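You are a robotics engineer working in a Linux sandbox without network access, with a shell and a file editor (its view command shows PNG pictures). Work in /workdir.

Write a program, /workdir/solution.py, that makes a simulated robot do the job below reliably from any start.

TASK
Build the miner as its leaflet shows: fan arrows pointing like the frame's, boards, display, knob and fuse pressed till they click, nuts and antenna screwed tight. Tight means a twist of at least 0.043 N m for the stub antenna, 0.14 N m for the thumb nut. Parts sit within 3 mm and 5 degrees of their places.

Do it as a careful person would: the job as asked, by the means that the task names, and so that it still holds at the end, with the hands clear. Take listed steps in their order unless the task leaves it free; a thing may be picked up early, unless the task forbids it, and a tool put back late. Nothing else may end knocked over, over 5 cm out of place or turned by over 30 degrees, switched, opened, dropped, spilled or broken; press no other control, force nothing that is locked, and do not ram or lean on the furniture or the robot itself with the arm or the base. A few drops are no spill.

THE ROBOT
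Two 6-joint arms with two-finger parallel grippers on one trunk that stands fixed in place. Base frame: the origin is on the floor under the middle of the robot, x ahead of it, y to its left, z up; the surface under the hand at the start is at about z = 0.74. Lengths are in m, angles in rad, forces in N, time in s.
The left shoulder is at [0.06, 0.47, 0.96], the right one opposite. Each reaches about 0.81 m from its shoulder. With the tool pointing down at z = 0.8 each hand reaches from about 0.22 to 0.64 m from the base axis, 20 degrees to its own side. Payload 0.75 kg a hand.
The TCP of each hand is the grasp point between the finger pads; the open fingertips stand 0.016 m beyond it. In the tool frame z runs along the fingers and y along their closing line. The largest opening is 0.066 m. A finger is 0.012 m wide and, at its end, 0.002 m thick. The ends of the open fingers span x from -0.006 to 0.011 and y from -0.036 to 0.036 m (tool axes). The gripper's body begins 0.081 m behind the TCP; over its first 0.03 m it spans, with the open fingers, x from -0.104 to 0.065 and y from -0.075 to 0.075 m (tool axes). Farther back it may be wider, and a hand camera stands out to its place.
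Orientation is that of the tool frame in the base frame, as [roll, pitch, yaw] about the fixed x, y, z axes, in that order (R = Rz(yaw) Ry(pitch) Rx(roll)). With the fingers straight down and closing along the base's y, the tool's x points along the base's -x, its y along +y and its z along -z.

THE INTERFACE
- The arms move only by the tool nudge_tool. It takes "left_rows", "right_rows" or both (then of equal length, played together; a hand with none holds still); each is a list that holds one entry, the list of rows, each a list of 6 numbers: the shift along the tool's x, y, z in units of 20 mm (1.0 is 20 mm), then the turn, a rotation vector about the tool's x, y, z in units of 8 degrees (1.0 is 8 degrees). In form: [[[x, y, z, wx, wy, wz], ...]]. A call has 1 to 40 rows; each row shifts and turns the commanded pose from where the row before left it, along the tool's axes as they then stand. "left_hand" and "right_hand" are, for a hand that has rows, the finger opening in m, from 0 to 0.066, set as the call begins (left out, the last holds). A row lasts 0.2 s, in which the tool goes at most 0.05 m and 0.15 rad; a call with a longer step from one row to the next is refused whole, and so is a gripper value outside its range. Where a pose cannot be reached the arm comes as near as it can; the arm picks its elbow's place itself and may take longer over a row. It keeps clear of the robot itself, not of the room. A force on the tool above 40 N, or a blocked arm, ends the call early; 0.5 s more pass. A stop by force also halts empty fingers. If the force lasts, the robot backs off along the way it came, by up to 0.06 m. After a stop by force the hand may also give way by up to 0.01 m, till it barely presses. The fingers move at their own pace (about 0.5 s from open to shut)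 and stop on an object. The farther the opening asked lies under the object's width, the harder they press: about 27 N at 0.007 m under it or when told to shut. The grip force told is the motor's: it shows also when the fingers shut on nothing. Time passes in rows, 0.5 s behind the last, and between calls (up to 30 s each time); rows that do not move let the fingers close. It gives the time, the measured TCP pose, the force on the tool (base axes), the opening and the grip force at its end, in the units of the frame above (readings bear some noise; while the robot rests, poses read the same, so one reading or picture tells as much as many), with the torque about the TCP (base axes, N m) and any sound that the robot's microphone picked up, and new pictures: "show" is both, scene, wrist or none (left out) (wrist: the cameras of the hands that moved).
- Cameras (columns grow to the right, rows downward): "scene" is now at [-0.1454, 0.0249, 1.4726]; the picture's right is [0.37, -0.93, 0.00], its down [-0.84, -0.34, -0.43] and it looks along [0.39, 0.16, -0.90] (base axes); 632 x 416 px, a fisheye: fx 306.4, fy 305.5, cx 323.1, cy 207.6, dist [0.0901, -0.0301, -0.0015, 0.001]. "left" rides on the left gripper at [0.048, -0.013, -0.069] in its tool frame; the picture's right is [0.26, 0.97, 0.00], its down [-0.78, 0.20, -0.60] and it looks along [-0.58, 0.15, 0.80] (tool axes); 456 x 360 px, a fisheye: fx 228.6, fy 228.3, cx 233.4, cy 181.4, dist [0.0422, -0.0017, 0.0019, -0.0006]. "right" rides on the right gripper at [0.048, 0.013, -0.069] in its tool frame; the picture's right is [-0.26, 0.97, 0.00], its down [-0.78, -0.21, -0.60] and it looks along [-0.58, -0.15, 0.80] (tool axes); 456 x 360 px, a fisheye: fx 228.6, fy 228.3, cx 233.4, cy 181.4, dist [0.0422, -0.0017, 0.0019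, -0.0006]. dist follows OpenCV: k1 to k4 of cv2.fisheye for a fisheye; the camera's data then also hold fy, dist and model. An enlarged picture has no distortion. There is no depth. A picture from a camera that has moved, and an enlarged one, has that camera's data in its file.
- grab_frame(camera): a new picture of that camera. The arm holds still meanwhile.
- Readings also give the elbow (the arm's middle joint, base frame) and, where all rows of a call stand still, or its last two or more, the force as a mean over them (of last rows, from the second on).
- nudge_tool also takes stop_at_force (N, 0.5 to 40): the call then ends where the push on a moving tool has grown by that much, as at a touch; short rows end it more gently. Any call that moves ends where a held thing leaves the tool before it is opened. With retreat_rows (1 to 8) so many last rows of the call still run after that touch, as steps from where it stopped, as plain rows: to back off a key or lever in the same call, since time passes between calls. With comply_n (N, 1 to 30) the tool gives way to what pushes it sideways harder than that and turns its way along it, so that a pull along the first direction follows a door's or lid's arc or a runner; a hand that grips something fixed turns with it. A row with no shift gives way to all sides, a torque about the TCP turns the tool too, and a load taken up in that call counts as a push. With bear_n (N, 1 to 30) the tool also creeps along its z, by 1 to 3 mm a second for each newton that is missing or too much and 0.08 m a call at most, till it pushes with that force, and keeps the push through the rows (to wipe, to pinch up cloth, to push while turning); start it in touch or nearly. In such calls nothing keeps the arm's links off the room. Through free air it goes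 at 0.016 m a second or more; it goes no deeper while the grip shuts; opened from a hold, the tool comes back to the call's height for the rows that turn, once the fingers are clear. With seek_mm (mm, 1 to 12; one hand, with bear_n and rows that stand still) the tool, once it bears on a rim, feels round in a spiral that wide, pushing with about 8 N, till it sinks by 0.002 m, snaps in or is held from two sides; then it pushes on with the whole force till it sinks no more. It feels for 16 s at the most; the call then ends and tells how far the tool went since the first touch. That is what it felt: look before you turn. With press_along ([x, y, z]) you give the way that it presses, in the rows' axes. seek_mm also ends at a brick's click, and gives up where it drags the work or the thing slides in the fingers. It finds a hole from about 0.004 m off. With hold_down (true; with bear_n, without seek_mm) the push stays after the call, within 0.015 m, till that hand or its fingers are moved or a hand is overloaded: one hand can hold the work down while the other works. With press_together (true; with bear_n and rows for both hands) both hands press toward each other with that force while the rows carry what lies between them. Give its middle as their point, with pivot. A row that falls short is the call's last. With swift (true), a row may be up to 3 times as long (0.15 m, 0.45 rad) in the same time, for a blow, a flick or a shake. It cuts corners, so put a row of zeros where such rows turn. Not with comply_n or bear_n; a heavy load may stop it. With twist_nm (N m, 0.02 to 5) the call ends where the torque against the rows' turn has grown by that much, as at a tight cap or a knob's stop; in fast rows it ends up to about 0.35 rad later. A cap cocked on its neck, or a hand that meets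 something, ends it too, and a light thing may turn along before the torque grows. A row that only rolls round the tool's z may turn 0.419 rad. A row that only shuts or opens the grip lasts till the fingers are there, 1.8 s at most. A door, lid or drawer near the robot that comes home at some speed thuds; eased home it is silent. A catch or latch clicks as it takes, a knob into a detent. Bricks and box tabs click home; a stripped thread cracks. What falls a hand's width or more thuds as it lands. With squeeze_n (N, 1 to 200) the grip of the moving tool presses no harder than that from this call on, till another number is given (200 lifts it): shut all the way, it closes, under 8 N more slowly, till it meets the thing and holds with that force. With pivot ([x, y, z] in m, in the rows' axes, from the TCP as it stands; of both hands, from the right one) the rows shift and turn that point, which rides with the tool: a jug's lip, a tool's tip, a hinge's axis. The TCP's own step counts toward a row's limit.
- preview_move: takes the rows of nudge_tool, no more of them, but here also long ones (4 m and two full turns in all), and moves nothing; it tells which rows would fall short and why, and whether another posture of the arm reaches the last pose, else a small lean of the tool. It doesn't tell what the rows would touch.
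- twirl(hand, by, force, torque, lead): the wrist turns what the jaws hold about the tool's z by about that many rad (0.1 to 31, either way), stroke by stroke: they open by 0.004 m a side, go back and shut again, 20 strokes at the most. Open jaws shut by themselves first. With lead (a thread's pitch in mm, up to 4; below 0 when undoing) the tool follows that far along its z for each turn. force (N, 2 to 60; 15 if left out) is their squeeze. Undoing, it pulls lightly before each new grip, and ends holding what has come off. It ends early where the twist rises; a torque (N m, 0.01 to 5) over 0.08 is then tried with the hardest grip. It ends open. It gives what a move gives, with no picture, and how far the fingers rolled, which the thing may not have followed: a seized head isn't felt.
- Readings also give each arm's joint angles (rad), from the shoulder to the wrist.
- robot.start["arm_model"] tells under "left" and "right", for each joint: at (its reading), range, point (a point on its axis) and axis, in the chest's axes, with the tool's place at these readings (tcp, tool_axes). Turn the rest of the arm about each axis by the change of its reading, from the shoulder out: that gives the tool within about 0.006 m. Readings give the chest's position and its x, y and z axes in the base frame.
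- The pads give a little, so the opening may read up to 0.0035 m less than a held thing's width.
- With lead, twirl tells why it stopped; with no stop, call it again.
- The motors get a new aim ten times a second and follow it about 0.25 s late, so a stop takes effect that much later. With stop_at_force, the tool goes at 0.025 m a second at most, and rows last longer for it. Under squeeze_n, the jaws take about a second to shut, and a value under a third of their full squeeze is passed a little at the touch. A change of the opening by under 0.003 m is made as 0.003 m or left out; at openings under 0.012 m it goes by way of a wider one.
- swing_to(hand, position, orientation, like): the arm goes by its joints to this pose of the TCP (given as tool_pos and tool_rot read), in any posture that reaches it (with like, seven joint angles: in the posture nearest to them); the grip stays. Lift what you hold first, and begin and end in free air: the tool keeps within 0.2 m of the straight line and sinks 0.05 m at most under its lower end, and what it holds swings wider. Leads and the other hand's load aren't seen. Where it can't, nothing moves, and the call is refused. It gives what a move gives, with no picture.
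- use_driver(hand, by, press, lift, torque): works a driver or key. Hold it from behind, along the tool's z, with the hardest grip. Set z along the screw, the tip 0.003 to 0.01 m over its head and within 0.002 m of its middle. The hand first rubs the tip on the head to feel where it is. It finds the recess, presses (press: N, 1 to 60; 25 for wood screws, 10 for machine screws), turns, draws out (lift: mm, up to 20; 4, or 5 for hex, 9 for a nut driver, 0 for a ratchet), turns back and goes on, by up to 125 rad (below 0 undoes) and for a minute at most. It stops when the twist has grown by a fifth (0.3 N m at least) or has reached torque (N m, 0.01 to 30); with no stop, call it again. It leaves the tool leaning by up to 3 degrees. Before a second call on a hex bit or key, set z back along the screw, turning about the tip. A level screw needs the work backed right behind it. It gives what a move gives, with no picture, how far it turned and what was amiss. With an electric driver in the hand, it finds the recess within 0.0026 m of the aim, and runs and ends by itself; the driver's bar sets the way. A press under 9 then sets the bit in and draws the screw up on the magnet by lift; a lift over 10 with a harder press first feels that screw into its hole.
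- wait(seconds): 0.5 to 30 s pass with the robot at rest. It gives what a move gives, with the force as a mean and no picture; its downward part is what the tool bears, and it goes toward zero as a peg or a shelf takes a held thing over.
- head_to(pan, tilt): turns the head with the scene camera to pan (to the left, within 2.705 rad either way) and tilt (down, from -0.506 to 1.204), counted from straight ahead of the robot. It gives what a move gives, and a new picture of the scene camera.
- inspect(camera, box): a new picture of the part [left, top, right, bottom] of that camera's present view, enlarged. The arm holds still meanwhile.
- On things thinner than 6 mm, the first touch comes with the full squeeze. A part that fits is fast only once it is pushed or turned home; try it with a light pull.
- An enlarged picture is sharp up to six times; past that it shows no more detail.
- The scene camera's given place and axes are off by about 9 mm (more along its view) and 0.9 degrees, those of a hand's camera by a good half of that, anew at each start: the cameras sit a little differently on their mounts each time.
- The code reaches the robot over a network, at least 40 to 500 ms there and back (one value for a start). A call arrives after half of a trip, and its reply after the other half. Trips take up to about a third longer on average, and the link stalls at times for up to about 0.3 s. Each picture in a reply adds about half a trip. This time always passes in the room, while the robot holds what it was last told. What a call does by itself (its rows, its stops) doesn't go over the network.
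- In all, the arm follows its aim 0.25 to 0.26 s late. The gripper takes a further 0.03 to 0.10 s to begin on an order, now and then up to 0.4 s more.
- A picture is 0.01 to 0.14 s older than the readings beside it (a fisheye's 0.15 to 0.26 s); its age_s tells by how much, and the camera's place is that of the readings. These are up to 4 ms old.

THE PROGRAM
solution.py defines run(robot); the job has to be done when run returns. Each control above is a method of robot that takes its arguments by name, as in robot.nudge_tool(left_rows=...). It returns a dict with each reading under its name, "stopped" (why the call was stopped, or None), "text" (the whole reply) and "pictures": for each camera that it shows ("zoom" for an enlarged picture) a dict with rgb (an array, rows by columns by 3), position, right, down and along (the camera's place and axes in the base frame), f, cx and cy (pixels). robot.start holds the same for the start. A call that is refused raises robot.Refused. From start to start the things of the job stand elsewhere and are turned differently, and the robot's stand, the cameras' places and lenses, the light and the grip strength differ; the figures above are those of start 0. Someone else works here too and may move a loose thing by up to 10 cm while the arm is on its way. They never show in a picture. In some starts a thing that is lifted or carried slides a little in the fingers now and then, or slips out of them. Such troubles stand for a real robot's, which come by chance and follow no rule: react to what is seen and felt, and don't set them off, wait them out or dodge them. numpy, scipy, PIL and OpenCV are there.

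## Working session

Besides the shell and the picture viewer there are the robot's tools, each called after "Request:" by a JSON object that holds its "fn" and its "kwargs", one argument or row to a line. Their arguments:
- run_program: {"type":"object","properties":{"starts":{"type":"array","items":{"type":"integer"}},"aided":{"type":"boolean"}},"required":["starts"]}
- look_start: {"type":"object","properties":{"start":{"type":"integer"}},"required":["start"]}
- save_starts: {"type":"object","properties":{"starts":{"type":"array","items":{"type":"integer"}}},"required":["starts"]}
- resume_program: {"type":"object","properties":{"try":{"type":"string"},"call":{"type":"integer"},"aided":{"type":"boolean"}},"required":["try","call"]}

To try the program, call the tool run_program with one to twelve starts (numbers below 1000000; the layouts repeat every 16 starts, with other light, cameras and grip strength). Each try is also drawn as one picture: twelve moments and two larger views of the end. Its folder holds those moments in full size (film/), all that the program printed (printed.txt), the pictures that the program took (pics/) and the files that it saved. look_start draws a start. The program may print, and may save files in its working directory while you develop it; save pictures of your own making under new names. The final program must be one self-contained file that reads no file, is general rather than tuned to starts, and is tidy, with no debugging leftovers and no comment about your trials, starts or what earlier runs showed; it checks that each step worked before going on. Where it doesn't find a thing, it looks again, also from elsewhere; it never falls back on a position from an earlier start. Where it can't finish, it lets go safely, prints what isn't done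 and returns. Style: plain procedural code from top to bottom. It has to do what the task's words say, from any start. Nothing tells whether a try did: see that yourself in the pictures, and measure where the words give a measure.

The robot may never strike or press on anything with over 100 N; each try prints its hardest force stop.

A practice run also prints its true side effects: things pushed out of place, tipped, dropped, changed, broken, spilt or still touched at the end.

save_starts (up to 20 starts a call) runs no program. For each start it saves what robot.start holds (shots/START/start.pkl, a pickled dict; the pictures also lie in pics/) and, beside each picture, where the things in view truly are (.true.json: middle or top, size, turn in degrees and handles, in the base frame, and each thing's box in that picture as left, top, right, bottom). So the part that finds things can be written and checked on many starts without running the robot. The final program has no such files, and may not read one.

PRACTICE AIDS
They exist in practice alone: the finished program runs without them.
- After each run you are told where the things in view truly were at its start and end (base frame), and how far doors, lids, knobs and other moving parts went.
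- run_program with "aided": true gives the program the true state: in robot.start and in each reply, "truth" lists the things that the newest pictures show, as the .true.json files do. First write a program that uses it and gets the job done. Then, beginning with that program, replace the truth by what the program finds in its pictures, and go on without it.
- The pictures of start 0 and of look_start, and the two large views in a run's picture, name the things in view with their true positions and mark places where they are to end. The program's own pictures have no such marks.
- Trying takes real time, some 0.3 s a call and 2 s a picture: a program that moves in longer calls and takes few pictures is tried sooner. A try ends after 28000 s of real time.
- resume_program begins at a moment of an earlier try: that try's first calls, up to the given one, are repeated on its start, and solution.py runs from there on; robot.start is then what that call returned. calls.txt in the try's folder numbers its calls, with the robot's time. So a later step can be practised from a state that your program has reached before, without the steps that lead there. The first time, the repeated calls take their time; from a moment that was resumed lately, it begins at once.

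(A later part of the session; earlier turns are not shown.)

Request:
{"fn": "run_program", "kwargs": {
  "starts": [16,19,22,24,26,29],
  "aided": true
}}

```text
start 16: the program ran to its end; ended at 1247 s after 486 calls; force stops 0; side effects: none; picture: runs/104_start16/film.png
truly, at the start (base frame, m): miner frame middle [0.415, 0.1, 0.786], turned -90.0 degrees; case fan middle [0.554, 0.406, 0.77], turned -65.0 degrees; case fan middle [0.279, 0.442, 0.77], turned -6.0 degrees; fan guard middle [0.402, 0.287, 0.78], turned -96.0 degrees; fan guard middle [0.43, 0.285, 0.78], turned -96.0 degrees; copper bus bar middle [0.508, -0.003, 0.744], turned 111.0 degrees; copper bus bar middle [0.516, 0.052, 0.744], turned -116.0 degrees; side panel middle [0.457, 0.282, 0.784], turned -96.0 degrees; side panel middle [0.485, 0.279, 0.784], turned -96.0 degrees; top deck middle [0.47, -0.131, 0.766], turned -95.0 degrees; hash board middle [0.213, 0.251, 0.78], turned -103.0 degrees; hash board middle [0.248, 0.243, 0.78], turned -103.0 degrees; hash board middle [0.283, 0.235, 0.78], turned -103.0 degrees; thumb nut middle [0.458, -0.375, 0.746], turned -81.0 degrees; thumb nut middle [0.565, -0.134, 0.746], turned 134.0 degrees; control board middle [0.36, -0.132, 0.748], turned 22.0 degrees
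truly, at the end (base frame, m): miner frame middle [0.284, 0.042, 0.786], turned 90.0 degrees; case fan middle [0.554, 0.406, 0.77], turned -65.0 degrees; case fan middle [0.279, 0.442, 0.77], turned -6.0 degrees; fan guard middle [0.283, 0.122, 0.789], turned -180.0 degrees; fan guard middle [0.283, -0.039, 0.789], turned 0.0 degrees; copper bus bar middle [0.508, -0.003, 0.744], turned 111.0 degrees; copper bus bar middle [0.516, 0.052, 0.744], turned -116.0 degrees; side panel middle [0.454, 0.283, 0.784], turned -95.0 degrees; side panel middle [0.482, 0.281, 0.784], turned -95.0 degrees; top deck middle [0.47, -0.131, 0.766], turned -95.0 degrees; hash board middle [0.425, 0.126, 0.747], turned 16.0 degrees; hash board middle [0.257, 0.244, 0.78], turned -101.0 degrees; hash board middle [0.287, 0.042, 0.786], turned 90.0 degrees; thumb nut middle [0.565, -0.134, 0.746], turned 134.0 degrees; control board middle [0.36, -0.132, 0.748], turned 22.0 degrees; display module middle [0.61, -0.321, 0.744], turned 60.0 degrees
['fan guard', 'hash board'] {'fan guard': 2, 'hash board': 2} [2, 1]

start 19: the program ran to its end; ended at 1463 s after 559 calls; force stops 0; side effects: none; picture: runs/104_start19/film.png
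truly, at the start (base frame, m): miner frame middle [0.426, 0.095, 0.786], turned 28.0 degrees; case fan middle [0.433, 0.546, 0.77], turned -71.0 degrees; case fan middle [0.563, 0.434, 0.77], turned -16.0 degrees; fan guard middle [0.434, 0.285, 0.78], turned -79.0 degrees; fan guard middle [0.462, 0.29, 0.78], turned -79.0 degrees; copper bus bar middle [0.567, -0.178, 0.744], turned -53.0 degrees; side panel middle [0.489, 0.295, 0.784], turned -79.0 degrees; side panel middle [0.517, 0.301, 0.784], turned -79.0 degrees; top deck middle [0.372, -0.371, 0.763], turned -168.0 degrees; hash board middle [0.202, 0.307, 0.78], turned -96.0 degrees; hash board middle [0.238, 0.303, 0.78], turned -96.0 degrees; hash board middle [0.274, 0.3, 0.78], turned -96.0 degrees; thumb nut middle [0.492, -0.023, 0.746], turned -169.0 degrees; control board middle [0.437, -0.131, 0.75], turned -67.0 degrees; display module middle [0.63, -0.198, 0.744], turned 19.0 degrees; speed knob middle [0.34, -0.043, 0.747], turned -88.0 degrees
truly, at the end (base frame, m): miner frame middle [0.298, 0.035, 0.786], turned 15.0 degrees; case fan middle [0.433, 0.546, 0.77], turned -71.0 degrees; case fan middle [0.563, 0.434, 0.77], turned -16.0 degrees; fan guard middle [0.376, 0.056, 0.789], turned 105.0 degrees; fan guard middle [0.22, 0.015, 0.789], turned 105.0 degrees; copper bus bar middle [0.422, -0.416, 0.744], turned 43.0 degrees; copper bus bar middle [0.567, -0.178, 0.744], turned -53.0 degrees; side panel middle [0.479, 0.296, 0.784], turned -79.0 degrees; side panel middle [0.506, 0.301, 0.784], turned -79.0 degrees; top deck middle [0.573, -0.395, 0.754], turned 90.0 degrees; hash board middle [0.201, 0.294, 0.759], turned -36.0 degrees; hash board middle [0.294, 0.053, 0.786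], turned 15.0 degrees; hash board middle [0.299, 0.032, 0.786], turned 15.0 degrees; thumb nut middle [0.492, -0.023, 0.746], turned -169.0 degrees; thumb nut middle [0.418, -0.336, 0.746], turned 69.0 degrees; control board middle [0.396, -0.243, 0.748], turned 90.0 degrees
['fan guard', 'hash board'] {'fan guard': 2, 'hash board': 3} [2, 2]

start 22: the program ran to its end; ended at 1603 s after 571 calls; force stops 0; side effects: none; picture: runs/104_start22/film.png
truly, at the start (base frame, m): miner frame middle [0.421, 0.12, 0.786], turned 52.0 degrees; case fan middle [0.361, 0.546, 0.77], turned -33.0 degrees; case fan middle [0.28, 0.375, 0.77], turned 102.0 degrees; fan guard middle [0.418, 0.367, 0.78], turned -88.0 degrees; fan guard middle [0.446, 0.368, 0.78], turned -88.0 degrees; copper bus bar middle [0.282, 0.074, 0.744], turned -117.0 degrees; copper bus bar middle [0.535, -0.236, 0.744], turned -162.0 degrees; side panel middle [0.473, 0.369, 0.784], turned -88.0 degrees; side panel middle [0.501, 0.37, 0.784], turned -88.0 degrees; top deck middle [0.391, -0.12, 0.766], turned 87.0 degrees; hash board middle [0.212, 0.229, 0.78], turned -96.0 degrees; hash board middle [0.247, 0.226, 0.78], turned -96.0 degrees; hash board middle [0.283, 0.222, 0.78], turned -96.0 degrees; thumb nut middle [0.384, -0.338, 0.746], turned -147.0 degrees; thumb nut middle [0.497, -0.343, 0.746], turned 92.0 degrees; control board middle [0.553, -0.304, 0.748], turned 71.0 degrees
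truly, at the end (base frame, m): miner frame middle [0.266, 0.004, 0.786], turned 91.0 degrees; case fan middle [0.361, 0.546, 0.77], turned -33.0 degrees; case fan middle [0.28, 0.375, 0.77], turned 102.0 degrees; fan guard middle [0.265, 0.084, 0.789], turned -179.0 degrees; fan guard middle [0.464, 0.358, 0.777], turned -87.0 degrees; copper bus bar middle [0.325, 0.451, 0.744], turned -119.0 degrees; copper bus bar middle [0.535, -0.236, 0.744], turned -162.0 degrees; side panel middle [0.47, 0.37, 0.784], turned -87.0 degrees; side panel middle [0.496, 0.371, 0.784], turned -87.0 degrees; top deck middle [0.331, -0.448, 0.754], turned 0.0 degrees; hash board middle [0.248, 0.003, 0.786], turned 91.0 degrees; hash board middle [0.255, 0.226, 0.78], turned -95.0 degrees; hash board middle [0.27, 0.004, 0.786], turned 91.0 degrees; thumb nut middle [0.384, -0.338, 0.746], turned -147.0 degrees; thumb nut middle [0.497, -0.343, 0.746], turned 92.0 degrees; control board middle [0.553, -0.304, 0.748], turned 71.0 degrees
['fan guard', 'hash board'] {'fan guard': 2, 'hash board': 2} [1, 2]

start 24: the program ran to its end; ended at 1198 s after 431 calls; force stops 0; side effects: none; picture: runs/104_start24/film.png
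truly, at the start (base frame, m): miner frame middle [0.415, 0.0, 0.786], turned -90.0 degrees; case fan middle [0.374, 0.339, 0.77], turned -18.0 degrees; case fan middle [0.672, 0.359, 0.77], turned -86.0 degrees; fan guard middle [0.462, 0.257, 0.78], turned -81.0 degrees; fan guard middle [0.489, 0.261, 0.78], turned -81.0 degrees; copper bus bar middle [0.314, -0.068, 0.744], turned 87.0 degrees; copper bus bar middle [0.372, -0.22, 0.744], turned -52.0 degrees; side panel middle [0.517, 0.266, 0.784], turned -81.0 degrees; side panel middle [0.545, 0.27, 0.784], turned -81.0 degrees; top deck middle [0.694, -0.261, 0.761], turned 29.0 degrees; hash board middle [0.259, 0.162, 0.78], turned -89.0 degrees; hash board middle [0.295, 0.162, 0.78], turned -89.0 degrees; hash board middle [0.331, 0.163, 0.78], turned -89.0 degrees; thumb nut middle [0.499, 0.094, 0.746], turned 157.0 degrees; control board middle [0.511, -0.023, 0.748], turned -13.0 degrees; speed knob middle [0.47, -0.346, 0.747], turned -30.0 degrees
truly, at the end (base frame, m): miner frame middle [0.299, 0.02, 0.786], turned -1.0 degrees; case fan middle [0.374, 0.339, 0.77], turned -18.0 degrees; case fan middle [0.672, 0.359, 0.77], turned -86.0 degrees; fan guard middle [0.38, 0.02, 0.789], turned -90.0 degrees; fan guard middle [0.218, 0.02, 0.789], turned 89.0 degrees; copper bus bar middle [0.314, -0.068, 0.744], turned 87.0 degrees; copper bus bar middle [0.372, -0.22, 0.744], turned -52.0 degrees; side panel middle [0.504, 0.269, 0.784], turned -81.0 degrees; side panel middle [0.532, 0.273, 0.784], turned -81.0 degrees; top deck middle [0.694, -0.261, 0.761], turned 29.0 degrees; hash board middle [0.299, 0.016, 0.786], turned 0.0 degrees; hash board middle [0.299, 0.038, 0.786], turned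 0.0 degrees; hash board middle [0.282, 0.161, 0.759], turned -75.0 degrees; thumb nut middle [0.499, 0.094, 0.746], turned 157.0 degrees; control board middle [0.511, -0.023, 0.748], turned -13.0 degrees; display module middle [0.584, -0.414, 0.744], turned 59.0 degrees
['fan guard', 'hash board'] {'fan guard': 1, 'hash board': 3} [2, 2]

start 26: the program ran to its end; ended at 1429 s after 506 calls; force stops 0; side effects: none; picture: runs/104_start26/film.png
truly, at the start (base frame, m): miner frame middle [0.418, 0.038, 0.786], turned -157.0 degrees; case fan middle [0.413, 0.396, 0.77], turned 73.0 degrees; case fan middle [0.517, 0.47, 0.77], turned -53.0 degrees; fan guard middle [0.444, 0.266, 0.78], turned -95.0 degrees; fan guard middle [0.472, 0.264, 0.78], turned -95.0 degrees; copper bus bar middle [0.532, -0.063, 0.744], turned 97.0 degrees; copper bus bar middle [0.265, -0.38, 0.744], turned 164.0 degrees; side panel middle [0.5, 0.261, 0.784], turned -95.0 degrees; side panel middle [0.528, 0.259, 0.784], turned -95.0 degrees; top deck middle [0.425, -0.276, 0.761], turned -100.0 degrees; hash board middle [0.293, 0.265, 0.78], turned -97.0 degrees; hash board middle [0.329, 0.26, 0.78], turned -97.0 degrees; hash board middle [0.365, 0.256, 0.78], turned -97.0 degrees; thumb nut middle [0.547, 0.113, 0.746], turned 85.0 degrees; thumb nut middle [0.418, -0.101, 0.746], turned 98.0 degrees; control board middle [0.3, -0.476, 0.748], turned 93.0 degrees
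truly, at the end (base frame, m): miner frame middle [0.283, 0.043, 0.786], turned 91.0 degrees; case fan middle [0.413, 0.396, 0.77], turned 73.0 degrees; case fan middle [0.517, 0.47, 0.77], turned -53.0 degrees; fan guard middle [0.468, 0.263, 0.794], turned -97.0 degrees; fan guard middle [0.484, 0.261, 0.78], turned -94.0 degrees; copper bus bar middle [0.532, -0.063, 0.744], turned 97.0 degrees; copper bus bar middle [0.265, -0.38, 0.744], turned 164.0 degrees; side panel middle [0.51, 0.259, 0.784], turned -94.0 degrees; side panel middle [0.538, 0.258, 0.784], turned -94.0 degrees; top deck middle [0.425, -0.276, 0.761], turned -100.0 degrees; hash board middle [0.287, 0.043, 0.786], turned 91.0 degrees; hash board middle [0.265, 0.043, 0.786], turned 90.0 degrees; hash board middle [0.387, 0.251, 0.757], turned -96.0 degrees; thumb nut middle [0.547, 0.113, 0.746], turned 85.0 degrees; thumb nut middle [0.418, -0.101, 0.746], turned 98.0 degrees; control board middle [0.3, -0.476, 0.748], turned 93.0 degrees
['fan guard', 'hash board'] {'fan guard': 1, 'hash board': 3} [0, 2]

start 29: the program ran to its end; ended at 987 s after 429 calls; force stops 0; side effects: none; picture: runs/104_start29/film.png
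truly, at the start (base frame, m): miner frame middle [0.434, -0.042, 0.786], turned 58.0 degrees; case fan middle [0.401, 0.441, 0.77], turned 115.0 degrees; case fan middle [0.502, 0.396, 0.77], turned -36.0 degrees; fan guard middle [0.454, 0.252, 0.78], turned -111.0 degrees; fan guard middle [0.48, 0.242, 0.78], turned -111.0 degrees; copper bus bar middle [0.352, -0.236, 0.744], turned 157.0 degrees; copper bus bar middle [0.452, -0.298, 0.744], turned 16.0 degrees; side panel middle [0.506, 0.232, 0.784], turned -111.0 degrees; side panel middle [0.532, 0.222, 0.784], turned -111.0 degrees; top deck middle [0.472, -0.53, 0.754], turned -6.0 degrees; hash board middle [0.278, 0.167, 0.78], turned -117.0 degrees; hash board middle [0.31, 0.151, 0.78], turned -117.0 degrees; hash board middle [0.342, 0.135, 0.78], turned -117.0 degrees; thumb nut middle [0.607, 0.029, 0.746], turned 90.0 degrees; thumb nut middle [0.511, -0.395, 0.746], turned -81.0 degrees; control board middle [0.271, -0.283, 0.751], turned 159.0 degrees
truly, at the end (base frame, m): miner frame middle [0.307, 0.002, 0.786], turned 179.0 degrees; case fan middle [0.401, 0.441, 0.77], turned 115.0 degrees; case fan middle [0.502, 0.396, 0.77], turned -36.0 degrees; fan guard middle [0.387, 0.001, 0.789], turned -91.0 degrees; fan guard middle [0.226, 0.003, 0.789], turned 89.0 degrees; copper bus bar middle [0.352, -0.236, 0.744], turned 157.0 degrees; copper bus bar middle [0.452, -0.298, 0.744], turned 16.0 degrees; side panel middle [0.501, 0.234, 0.784], turned -111.0 degrees; side panel middle [0.527, 0.224, 0.784], turned -111.0 degrees; top deck middle [0.472, -0.53, 0.754], turned -6.0 degrees; hash board middle [0.307, 0.006, 0.786], turned 179.0 degrees; hash board middle [0.307, 0.028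, 0.786], turned 179.0 degrees; hash board middle [0.306, -0.016, 0.786], turned 179.0 degrees; thumb nut middle [0.511, -0.395, 0.746], turned -81.0 degrees; control board middle [0.271, -0.283, 0.751], turned 159.0 degrees; display module middle [0.611, -0.333, 0.744], turned -128.0 degrees
['fan guard', 'hash board'] {'fan guard': 1, 'hash board': 3} [2, 3]
```

```bash
cd /workdir; for s in 16 19 22 24 26 29; do echo == $s; grep -h "INJECT\|TROUBLE\|FOUND\|STUCK\|pinches\|PLAN \(hand_over\|shove\|set_down hash\|set_down fan\)" runs/104_start$s/log.txt | sed 's/np.float64//g; s/np.int64//g; s/Counter//; s/array//g' | uniq -f2 | cut -c1-135 | head -16; done
```

```text
== 16
[ 215] TROUBLE the knob has slipped from the left hand
[ 249]   FOUND knob [376.  69. 754.] up [ 0.18 -0.    0.98] snapped False False 0.67
[ 251]   pinches knob ({(15.8): 1})
[ 381] INJECT fan guard [0.423, 0.289, 0.793] from [0.43 0.29 0.75]
[ 381] TROUBLE the fan guard has slipped from the left hand
[ 582]   pinches knob ({(15.8): 9})
[ 693] INJECT hash board [0.221, 0.252, 0.819] from [0.22 0.25 0.75]
[ 693] TROUBLE the hash board has slipped from the left hand
[ 813]   FOUND hash board [199. 258. 787.] up [-0.01  0.67  0.74] snapped False False 0.53
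[ 815]   pinches knob ({(15.8): 9})
[ 850]   pinches hash board ({(10.0): 6})
[ 861]   pinches hash board ({(56.4): 49, (10.0): 32})
[ 868]   pinches hash board ({(37.6): 80, (56.4): 37, (10.0): 24})
[ 868] PLAN set_down hash board left {'grasp': (374)} cost 10.3 [0.23 0.25] [([0.4 , 0.41, 0.75])]
[ 915]   pinches knob ({(15.8): 9})
[ 930]   pinches hash board ({(56.4): 30, (10.0): 25})
== 19
[ 314] INJECT fan guard [0.454, 0.294, 0.813] from [0.46 0.3  0.75]
[ 314] TROUBLE the fan guard has slipped from the left hand
[ 687] INJECT hash board [0.264, 0.242, 0.834] from [0.22 0.31 0.74]
[ 687] TROUBLE the hash board has slipped from the left hand
[ 798]   FOUND hash board [231. 289. 764.] up [0.32 0.95 0.01] snapped False False 0.36
[ 820]   pinches hash board ({(10.0): 13, (56.4): 10})
[ 823] PLAN hand_over hash board left {'grasp': (111), 'next_grasp': (7), 'room': (0.007043383439420341)} cost 17.5 [0.26 0.27] [([0.48
[ 840] TROUBLE the fingers missed the hash board
[ 977]   FOUND hash board [202. 295. 760.] up [0.05 0.95 0.3 ] snapped False False 0.59
[ 992]   pinches hash board ({(56.4): 15, (10.0): 3})
[ 994] PLAN hand_over hash board left {'grasp': (118), 'next_grasp': (0), 'room': (0.021797459434808583)} cost 10.3 [0.22 0.32] [([0.48
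[1006] TROUBLE the fingers missed the hash board
[1088]   FOUND hash board [202. 296. 759.] up [0.06 0.96 0.28] snapped False False 0.5
[1107]   pinches hash board ({(56.4): 15})
[1109] PLAN hand_over hash board left {'grasp': (120), 'next_grasp': (7), 'room': (0.011199247989463404)} cost 10.6 [0.22 0.33] [([0.47
[1119] TROUBLE the fingers missed the hash board
== 22
[ 327] INJECT fan guard [0.439, 0.363, 0.846] from [0.44 0.36 0.75]
[ 328] TROUBLE the fan guard has slipped from the left hand
[ 622] TROUBLE a fan guard is not to be found
[1116] TROUBLE a fan guard is not to be found
[1574] STUCK fan guard
[1620] INJECT hash board [0.221, 0.225, 0.807] from [0.22 0.23 0.74]
[1620] TROUBLE the hash board has slipped from the left hand
[1666]   FOUND hash board [217. 223. 789.] up [-0.18  0.04  0.98] snapped False False 0.58
[1676]   pinches hash board ({(1.7): 42, (10.0): 25, (7.0): 21, (12.3): 5})
== 24
[ 281] INJECT fan guard [0.457, 0.262, 0.799] from [0.46 0.26 0.75]
[ 281] TROUBLE the fan guard has slipped from the left hand
[ 680] INJECT hash board [0.331, 0.169, 0.792] from [0.33 0.17 0.74]
[ 680] TROUBLE the hash board has slipped from the left hand
[ 788]   FOUND hash board [292. 167. 764.] up [0. 1. 0.] snapped False False 0.9
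[ 817]   pinches hash board ({(56.4): 32, (10.0): 15})
[ 824] PLAN hand_over hash board left {'grasp': (156), 'next_grasp': (2), 'room': (0.01151604013485737)} cost 11.0 [0.33 0.17] [([ 0.34
[ 838] TROUBLE the fingers missed the hash board
[ 936]   FOUND hash board [290. 166. 765.] up [-0.    1.    0.01] snapped False False 1.05
[ 954]   pinches hash board ({(56.4): 32, (10.0): 15})
[ 958] PLAN hand_over hash board left {'grasp': (145), 'next_grasp': (9), 'room': (0.0091776251891084)} cost 11.6 [0.33 0.17] [([ 0.36,
[ 970] TROUBLE the fingers missed the hash board
[1052]   FOUND hash board [288. 165. 765.] up [-0.    1.    0.01] snapped False False 0.9
[1069]   pinches hash board ({(56.4): 31, (10.0): 15})
[1074] PLAN hand_over hash board left {'grasp': (147), 'next_grasp': (7), 'room': (0.013626684982015122)} cost 12.1 [0.32 0.17] [([ 0.3
[1086] TROUBLE the fingers missed the hash board
== 26
[ 269] INJECT fan guard [0.438, 0.267, 0.795] from [0.44 0.27 0.75]
[ 270] TROUBLE the fan guard has slipped from the left hand
[ 471] TROUBLE the fingers missed the fan guard
[ 493] TROUBLE the fan guard is not where it was
[ 658] TROUBLE the fingers missed the fan guard
[ 977] STUCK fan guard
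[1067] INJECT hash board [0.372, 0.25, 0.807] from [0.37 0.26 0.74]
[1068] TROUBLE the hash board has slipped from the left hand
[1159]   FOUND hash board [380. 252. 758.] up [0.   0.91 0.41] snapped False False 1.1
[1178]   pinches hash board ({(56.4): 38, (10.0): 24})
[1183] PLAN hand_over hash board left {'grasp': (118), 'next_grasp': (0), 'room': (0.020430921440624097)} cost 10.7 [0.41 0.25] [([0.45
[1196] TROUBLE the fingers missed the hash board
[1318]   FOUND hash board [383. 251. 757.] up [0.   0.93 0.37] snapped False False 0.85
[1340]   pinches hash board ({(56.4): 39, (10.0): 23})
[1345] PLAN hand_over hash board left {'grasp': (128), 'next_grasp': (0), 'room': (0.012965134971070156)} cost 10.9 [0.42 0.25] [([0.45
[1359] TROUBLE the fingers missed the hash board
== 29
[ 271] INJECT fan guard [0.446, 0.251, 0.798] from [0.45 0.25 0.75]
[ 272] TROUBLE the fan guard has slipped from the left hand
[ 647] INJECT hash board [0.333, 0.07, 0.831] from [0.34 0.13 0.75]
[ 648] TROUBLE the hash board has slipped from the left hand
[ 730]   FOUND hash board [457.  42. 747.] up [ 0.   -1.    0.03] snapped True False 0.84
[ 772]   pinches hash board ({(37.6): 37, (10.0): 16, (56.4): 7})
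[ 777] PLAN hand_over hash board right {'grasp': (317), 'next_grasp': (3), 'room': (0.012382701315939638)} cost 10.7 [0.42 0.04] [([ 0.
[ 796] TROUBLE the fingers missed the hash board
[ 897]   FOUND hash board [455.  42. 747.] up [ 0.   -1.    0.03] snapped True False 0.8
[ 923]   pinches hash board ({(37.6): 37, (10.0): 15, (56.4): 9})
[ 931] PLAN hand_over hash board left {'grasp': (326), 'next_grasp': (2), 'room': (0.012288277713379352)} cost 11.3 [0.42 0.04] [([0.48
```

```bash
cd /workdir; for s in 16 19 24 26 29; do echo == $s; awk '/INJECT hash/{p=1} p' runs/104_start$s/log.txt | grep "gripped\|descend\|TROUBLE\|PLAN\|FITTED\|locate 0" | sed 's/np.float64//g; s/np.int64//g; s/Counter//; s/array//g' | awk '/PLAN/{q=1} q' | grep -v "locate" | cut -c1-120 | head -${N:-17}; done
```

```text
== 16
[ 868] PLAN set_down hash board left {'grasp': (374)} cost 10.3 [0.23 0.25] [([0.4 , 0.41, 0.75])]
[ 883]     descend 0 -0.5 1.1 3
[ 883]   gripped hash board 9.3 of 10.0 27.5 [-0.31 -1.07  0.4  -0.02  0.17  0.24]
[ 933] PLAN hand_over hash board left {'grasp': (127), 'next_grasp': (2), 'room': (0.012100267554898389)} cost 11.2 [0.4
[ 939]     descend 0 -0.8 1.3 -1
[ 939]   gripped hash board 58.6 of 56.4 27.3 [ 0.67 -1.02  0.77  0.2   0.24 -0.24]
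[ 940] TROUBLE the fingers missed the hash board
[1030] PLAN hand_over hash board left {'grasp': (147), 'next_grasp': (7), 'room': (0.013627550559337025)} cost 11.9 [0.4
[1038]     descend 0 -0.1 1.3 0
[1039]   gripped hash board 58.3 of 56.4 27.2 [ 1.09  0.51  0.52  0.19  0.13 -0.02]
[1040] TROUBLE the fingers missed the hash board
[1149] PLAN hand_over hash board left {'grasp': (127), 'next_grasp': (2), 'room': (0.012100267554898389)} cost 13.2 [0.4
[1158]     descend 0 -1.4 1.5 0
[1159]     descend 1 0.8 1.3 1
[1159]   gripped hash board 58.6 of 56.4 26.9 [-1.03  0.36 -0.84 -0.21 -0.43  0.6 ]
[1160] TROUBLE the fingers missed the hash board
[1299] PLAN hand_over hash board left {'grasp': (407), 'next_grasp': (4), 'room': (0.006957283323336809)} cost 13.6 [0.4
== 19
[ 823] PLAN hand_over hash board left {'grasp': (111), 'next_grasp': (7), 'room': (0.007043383439420341)} cost 17.5 [0.2
[ 837]     descend 0 0.7 1.0 10
[ 838]   gripped hash board 0.0 of 56.4 25.9 [ 1.04  0.1  -0.35 -0.29  0.36 -0.31]
[ 840] TROUBLE the fingers missed the hash board
[ 994] PLAN hand_over hash board left {'grasp': (118), 'next_grasp': (0), 'room': (0.021797459434808583)} cost 10.3 [0.2
[1005]     descend 0 -0.4 0.7 0
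[1005]   gripped hash board 59.1 of 56.4 33.3 [-0.01  0.81  0.23  0.31  0.02 -0.32]
[1006] TROUBLE the fingers missed the hash board
[1109] PLAN hand_over hash board left {'grasp': (120), 'next_grasp': (7), 'room': (0.011199247989463404)} cost 10.6 [0.2
[1117]     descend 0 -0.6 0.7 0
[1118]   gripped hash board 58.1 of 56.4 32.8 [-0.01  0.82  0.39  0.12 -0.07 -0.13]
[1119] TROUBLE the fingers missed the hash board
[1410] PLAN set_down deck right {'grasp': (0)} cost 0.5 [ 0.37 -0.37] [([ 0.58, -0.39,  0.74])]
[1415]     descend 0 -0.8 0.8 0
[1416]   gripped deck 7.3 of 7.6 32.9 [ 0.24 -0.76  0.73  0.1   0.16  0.27]
[1471] PLAN set_down control board right {'grasp': (0)} cost 0.6 [ 0.44 -0.13] [([ 0.4 , -0.24,  0.74])]
[1475]     descend 0 -0.5 1.9 0
== 24
[ 824] PLAN hand_over hash board left {'grasp': (156), 'next_grasp': (2), 'room': (0.01151604013485737)} cost 11.0 [0.33
[ 835]     descend 0 0.2 0.9 0
[ 836]   gripped hash board 58.5 of 56.4 27.2 [ 0.71 -0.6   0.01  0.07 -0.14  0.3 ]
[ 838] TROUBLE the fingers missed the hash board
[ 958] PLAN hand_over hash board left {'grasp': (145), 'next_grasp': (9), 'room': (0.0091776251891084)} cost 11.6 [0.33 
[ 968]     descend 0 0.4 1.5 0
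[ 969]   gripped hash board 58.2 of 56.4 26.6 [ 0.47  1.26 -0.45 -0.24  0.05 -0.44]
[ 970] TROUBLE the fingers missed the hash board
[1074] PLAN hand_over hash board left {'grasp': (147), 'next_grasp': (7), 'room': (0.013626684982015122)} cost 12.1 [0.3
[1084]     descend 0 -0.3 1.1 1
[1085]   gripped hash board 58.2 of 56.4 26.9 [ 0.89  0.14  0.67 -0.22  0.13  0.42]
[1086] TROUBLE the fingers missed the hash board
[1230] PLAN hand_over hash board left {'grasp': (119), 'next_grasp': (2), 'room': (0.011874774348620585)} cost 12.7 [0.3
[1238] TROUBLE the hash board is not where it was
[1380] PLAN hand_over hash board left {'grasp': (156), 'next_grasp': (2), 'room': (0.011514819175586341)} cost 13.0 [0.3
[1390]     descend 0 -0.2 0.9 1
[1391]   gripped hash board 58.5 of 56.4 27.2 [ 0.51 -0.33  0.51  0.22  0.55 -0.18]
== 26
[1183] PLAN hand_over hash board left {'grasp': (118), 'next_grasp': (0), 'room': (0.020430921440624097)} cost 10.7 [0.4
[1193]     descend 0 0.9 0.7 -1
[1194]     descend 1 0.3 0.2 4
[1194]   gripped hash board 58.5 of 56.4 25.1 [ 0.16 -0.14 -0.26 -0.12  0.08 -0.05]
[1196] TROUBLE the fingers missed the hash board
[1345] PLAN hand_over hash board left {'grasp': (128), 'next_grasp': (0), 'room': (0.012965134971070156)} cost 10.9 [0.4
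[1357]     descend 0 -0.3 0.7 0
[1358]   gripped hash board 59.2 of 56.4 25.0 [ 0.16 -0.73 -0.08  0.04  0.09 -0.07]
[1359] TROUBLE the fingers missed the hash board
[1455] PLAN hand_over hash board left {'grasp': (120), 'next_grasp': (0), 'room': (0.02835654280473593)} cost 10.9 [0.42
[1465]     descend 0 0.0 1.4 2
[1466]   gripped hash board 58.1 of 56.4 24.7 [-0.32  1.06 -0.73 -0.23 -0.49 -0.03]
[1467] TROUBLE the fingers missed the hash board
[1542] PLAN hand_over hash board left {'grasp': (127), 'next_grasp': (2), 'room': (0.012104821635499047)} cost 11.1 [0.4
[1552]     descend 0 0.1 0.7 2
[1553]   gripped hash board 58.7 of 56.4 24.6 [ 0.7  -0.07 -0.15 -0.21 -0.12  0.12]
[1555] TROUBLE the fingers missed the hash board
== 29
[ 777] PLAN hand_over hash board right {'grasp': (317), 'next_grasp': (3), 'room': (0.012382701315939638)} cost 10.7 [0.
[ 792]     descend 0 -0.8 2.5 1
[ 793]     descend 1 0.8 2.3 0
[ 794]     descend 2 -1.7 1.2 0
[ 795]   gripped hash board 39.3 of 37.6 33.1 [1.17 0.98 1.3  0.05 0.26 0.04]
[ 796] TROUBLE the fingers missed the hash board
[ 931] PLAN hand_over hash board left {'grasp': (326), 'next_grasp': (2), 'room': (0.012288277713379352)} cost 11.3 [0.4
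[ 943]     descend 0 0.0 1.2 1
[ 943]   gripped hash board 38.9 of 37.6 32.6 [-0.   -1.13 -0.06  0.33  0.18  0.01]
[ 963]     descend 0 -4.0 2.2 -2
[ 964]     descend 1 -0.9 2.1 -2
[ 965]     descend 2 -0.4 1.1 -2
[ 966]   gripped hash board 0.7 of 1.7 32.5 [ 0.92  0.41  0.5  -0.12  0.19 -0.1 ]
[ 971] PLAN fit_part hash board right {'grasp': (2)} cost 0.6 [0.42 0.04] []
[ 995]   FITTED hash board [-0.07 -0.01  0.14 -0.05  0.1   0.23] 0.72
```

```bash
cd /workdir; grep -h "gripped" runs/{09,10}*_start*/log.txt | sed 's/.*gripped //' | awk '{for(i=1;i<=NF;i++) if($i=="of"){n=""; for(j=1;j<i-1;j++) n=n" "$j; k=n" "$(i+1); s[k]+=$(i-1); c[k]++; if(!(k in mx)||$(i-1)>mx[k])mx[k]=$(i-1); if(!(k in mn)||$(i-1)<mn[k])mn[k]=$(i-1)}} END{for(k in s) print k, c[k], mn[k], s[k]/c[k], mx[k]}' | sort; grep -n "^FINNED_BOARD" -A3 src/30_models.py; ls runs/104_start24/*fallen* | head -3;  ls runs/104_start22/*fallen* | head -4; ls runs/104_start26/*fallen* | head -3; python3 dev/sh.py 104_start24 "$(ls runs/104_start24/ | grep fallen | head -1)" 500
```

```text
 antenna 12.6 44 11.3 11.4818 11.8
 bus bar 12 86 10.7 10.9186 11.1
 bus bar 12.0 1 10.9 10.9 10.9
 bus bar 60 5 59.2 59.36 59.5
 bus bar 8 11 0.0 10.5364 16.6
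 control board 6.0 44 5.3 5.46591 6.0
 deck 7.599999999999998 1 7.8 7.8 7.8
 deck 7.6 51 7.2 7.34118 7.6
 display 20 5 18.7 18.78 18.9
 display 36 33 34.5 34.8606 35.1
 fan 20 87 16.2 16.7184 18.9
 fan 20.0 4 16.3 16.65 17.2
 fan 60.0 2 58.8 58.85 58.9
 fan guard 2.5 96 1.0 1.53437 11.1
 fan guard 65.0 1 28.2 28.2 28.2
 frame 7.6 50 6.8 7.022 7.2
 fuse 18.7 3 17.8 17.9 18.0
 fuse 19.1 69 17.8 18.0928 21.3
 fuse 5.0 13 4.1 4.24615 4.4
 hash board 1.7 154 0.6 0.850649 10.8
 hash board 10.0 2 9.3 9.3 9.3
 hash board 37.6 3 0.0 26.0667 39.3
 hash board 56.4 18 0.0 51.9444 59.2
 holder 23.2 1 23.8 23.8 23.8
 holder 9.2 7 8.8 8.91429 9.0
 knob 15.8 40 14.0 14.6625 15.2
 side panel 3.2 68 1.7 1.90294 2.3
 thumb nut 19.8 118 18.2 18.6356 19.0
86:FINNED_BOARD = model(BOARD.solids + [box(GREY, -44.25, 44.25, -10.93, -10.87, 10, 47.6)])
87-BAR = model([prism(COPPER, rounded(30, 6, 1.5), 0, 8)] + [spot(DARK, x, 0, z, 2.4) for x in (-22, 0, 22) for z in (0, 8)])
88-BOARD_HOLES = ((-28, 16), (6, 16), (-28, -16), (28, -16))
89-
runs/104_start24/o043_fallen.jpg
runs/104_start24/o044_fallen.jpg
runs/104_start24/o045_fallen.jpg
runs/104_start22/o054_fallen.jpg
runs/104_start22/o055_fallen.jpg
runs/104_start22/o056_fallen.jpg
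runs/104_start22/o057_fallen.jpg
runs/104_start26/o043_fallen.jpg
runs/104_start26/o044_fallen.jpg
runs/104_start26/o045_fallen.jpgTraceback (most recent call last):
  File "/workdir/dev/sh.py", line 10, in <module>
    rows=[np.hstack(r) for r in rows]; w=max(r.shape[1] for r in rows)
          ~~~~~~~~~^^^
    return _nx.concatenate(arrs, 1, dtype=dtype, casting=casting)
           ~~~~~~~~~~~~~~~^^^^^^^^^^^^^^^^^^^^^^^^^^^^^^^^^^^^^^^
ValueError: need at least one array to concatenate
```

```bash
cd /workdir; wc -l src/*.py; grep -n "def shut_on" -A45 src/75_handle.py
```

```text
   144 src/10_math.py
    99 src/20_solids.py
   147 src/30_models.py
   207 src/40_vision.py
    79 src/50_kin.py
    79 src/52_kinds.py
   206 src/55_motion.py
   115 src/60_sight.py
    55 src/62_locate.py
   177 src/65_plan.py
   204 src/66_find.py
   140 src/67_fallen.py
   302 src/68_stock.py
    79 src/70_start.py
   422 src/72_choose.py
   569 src/75_handle.py
   182 src/80_job.py
  3206 total
65:def shut_on(job, arm, k, g, T, way):
66-    """Shuts the fingers on a part that they should hold by grasp number g at the tool pose T, or backs away empty."""
67-    actual, opening = gap(pose(), inv(T) @ tool(arm)), arm.opening
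68-    set_fingers(job, arm, 0)
69-    log('  gripped', k.name, round(arm.opening, 1), 'of', k.widths[g], arm.squeeze, mmdeg(actual))  #D
70-    if not max(k.widths[g] - 4.5, 0.35) < arm.opening < k.widths[g] + 1.5:
71-        let_go(job, arm, opening, norm(way), unit(way))
72-        raise Trouble("the fingers missed the %s" % k.name)
73-    arm.width, arm.grasp, arm.tries = k.widths[g], g, 0
74-    arm.grip = inv(k.grasps[g] @ moved(pose(), actual * (1, 0, 1, 0, 1, 0)))
75-
76-
77-def take_hold(job, plan):
78-    """Brings a hand to a loose thing and shuts the fingers on it."""
79-    arm, thing, k = plan.arm, plan.thing, plan.thing.kind
80-    grasp, width, height, before = k.grasps[plan.grasp], k.widths[plan.grasp], clearance(thing), thing.T
81-    T = thing.T @ plan.start @ grasp
82-    over = posture(arm, shifted(T, height * MM * way_out(T)))
83-    make_way(job, arm, [over, posture(arm, T)])
84-    travel(job, arm, over, calm=True, opening=widest_opening(job, arm, true_tool(arm, over), width, 45))
85-    seen = look_at(job, arm, thing)
86-    shift = gap(before, seen)
87-    if thing.rack:
88-        move_group([thing.rack] + racked(job, thing.rack), shifted(thing.rack.T, shift[:3]))
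89-    thing.T = on_table(k, seen)
90-    if len(k.turns) > 2:
91-        seen = pose(seen[:3, 3], exp_rot(np.cross(before[:3, 2], thing.T[:3, 2])) @ before[:3, :3])
92-    elif thing.rack:
93-        seen = pose(seen[:3, 3], rz(heading(seen)))
94-    elif not k.fine[plan.grasp]:
95-        seen = pose(seen[:3, 3], thing.T[:3, :3])
96-    T = seen @ plan.start @ grasp
97-    if norm(shift[3:]) > 45 * DEG or np.isinf(strain(arm, T)):
98-        raise Trouble("the %s lies otherwise than it seemed to" % k.name)
99-    skew = norm(np.cross(grasp[:3, 1], (plan.start @ grasp)[:3, 1])) * (len(k.turns) <= 2)
100-    if width > 63:
101-        sidle(job, arm, T)
102-    else:
103-        opening = widest_opening(job, arm, shifted(T, (thing.T - seen)[:3, 3]), width + 24 * skew)
104-        descend(job, arm, T, (height - 15) * way_out(T), opening)
105-    shut_on(job, arm, k, plan.grasp, T, height * way_out(T))
106-
107-
108-def stays_behind(job, arm, holder):
109-    """Lifts the hand a little and looks whether the holder stays on the table. If that is not seen, the hand goes back down."""
110-    start, scores = true_tool(arm, arm.goal), []
```

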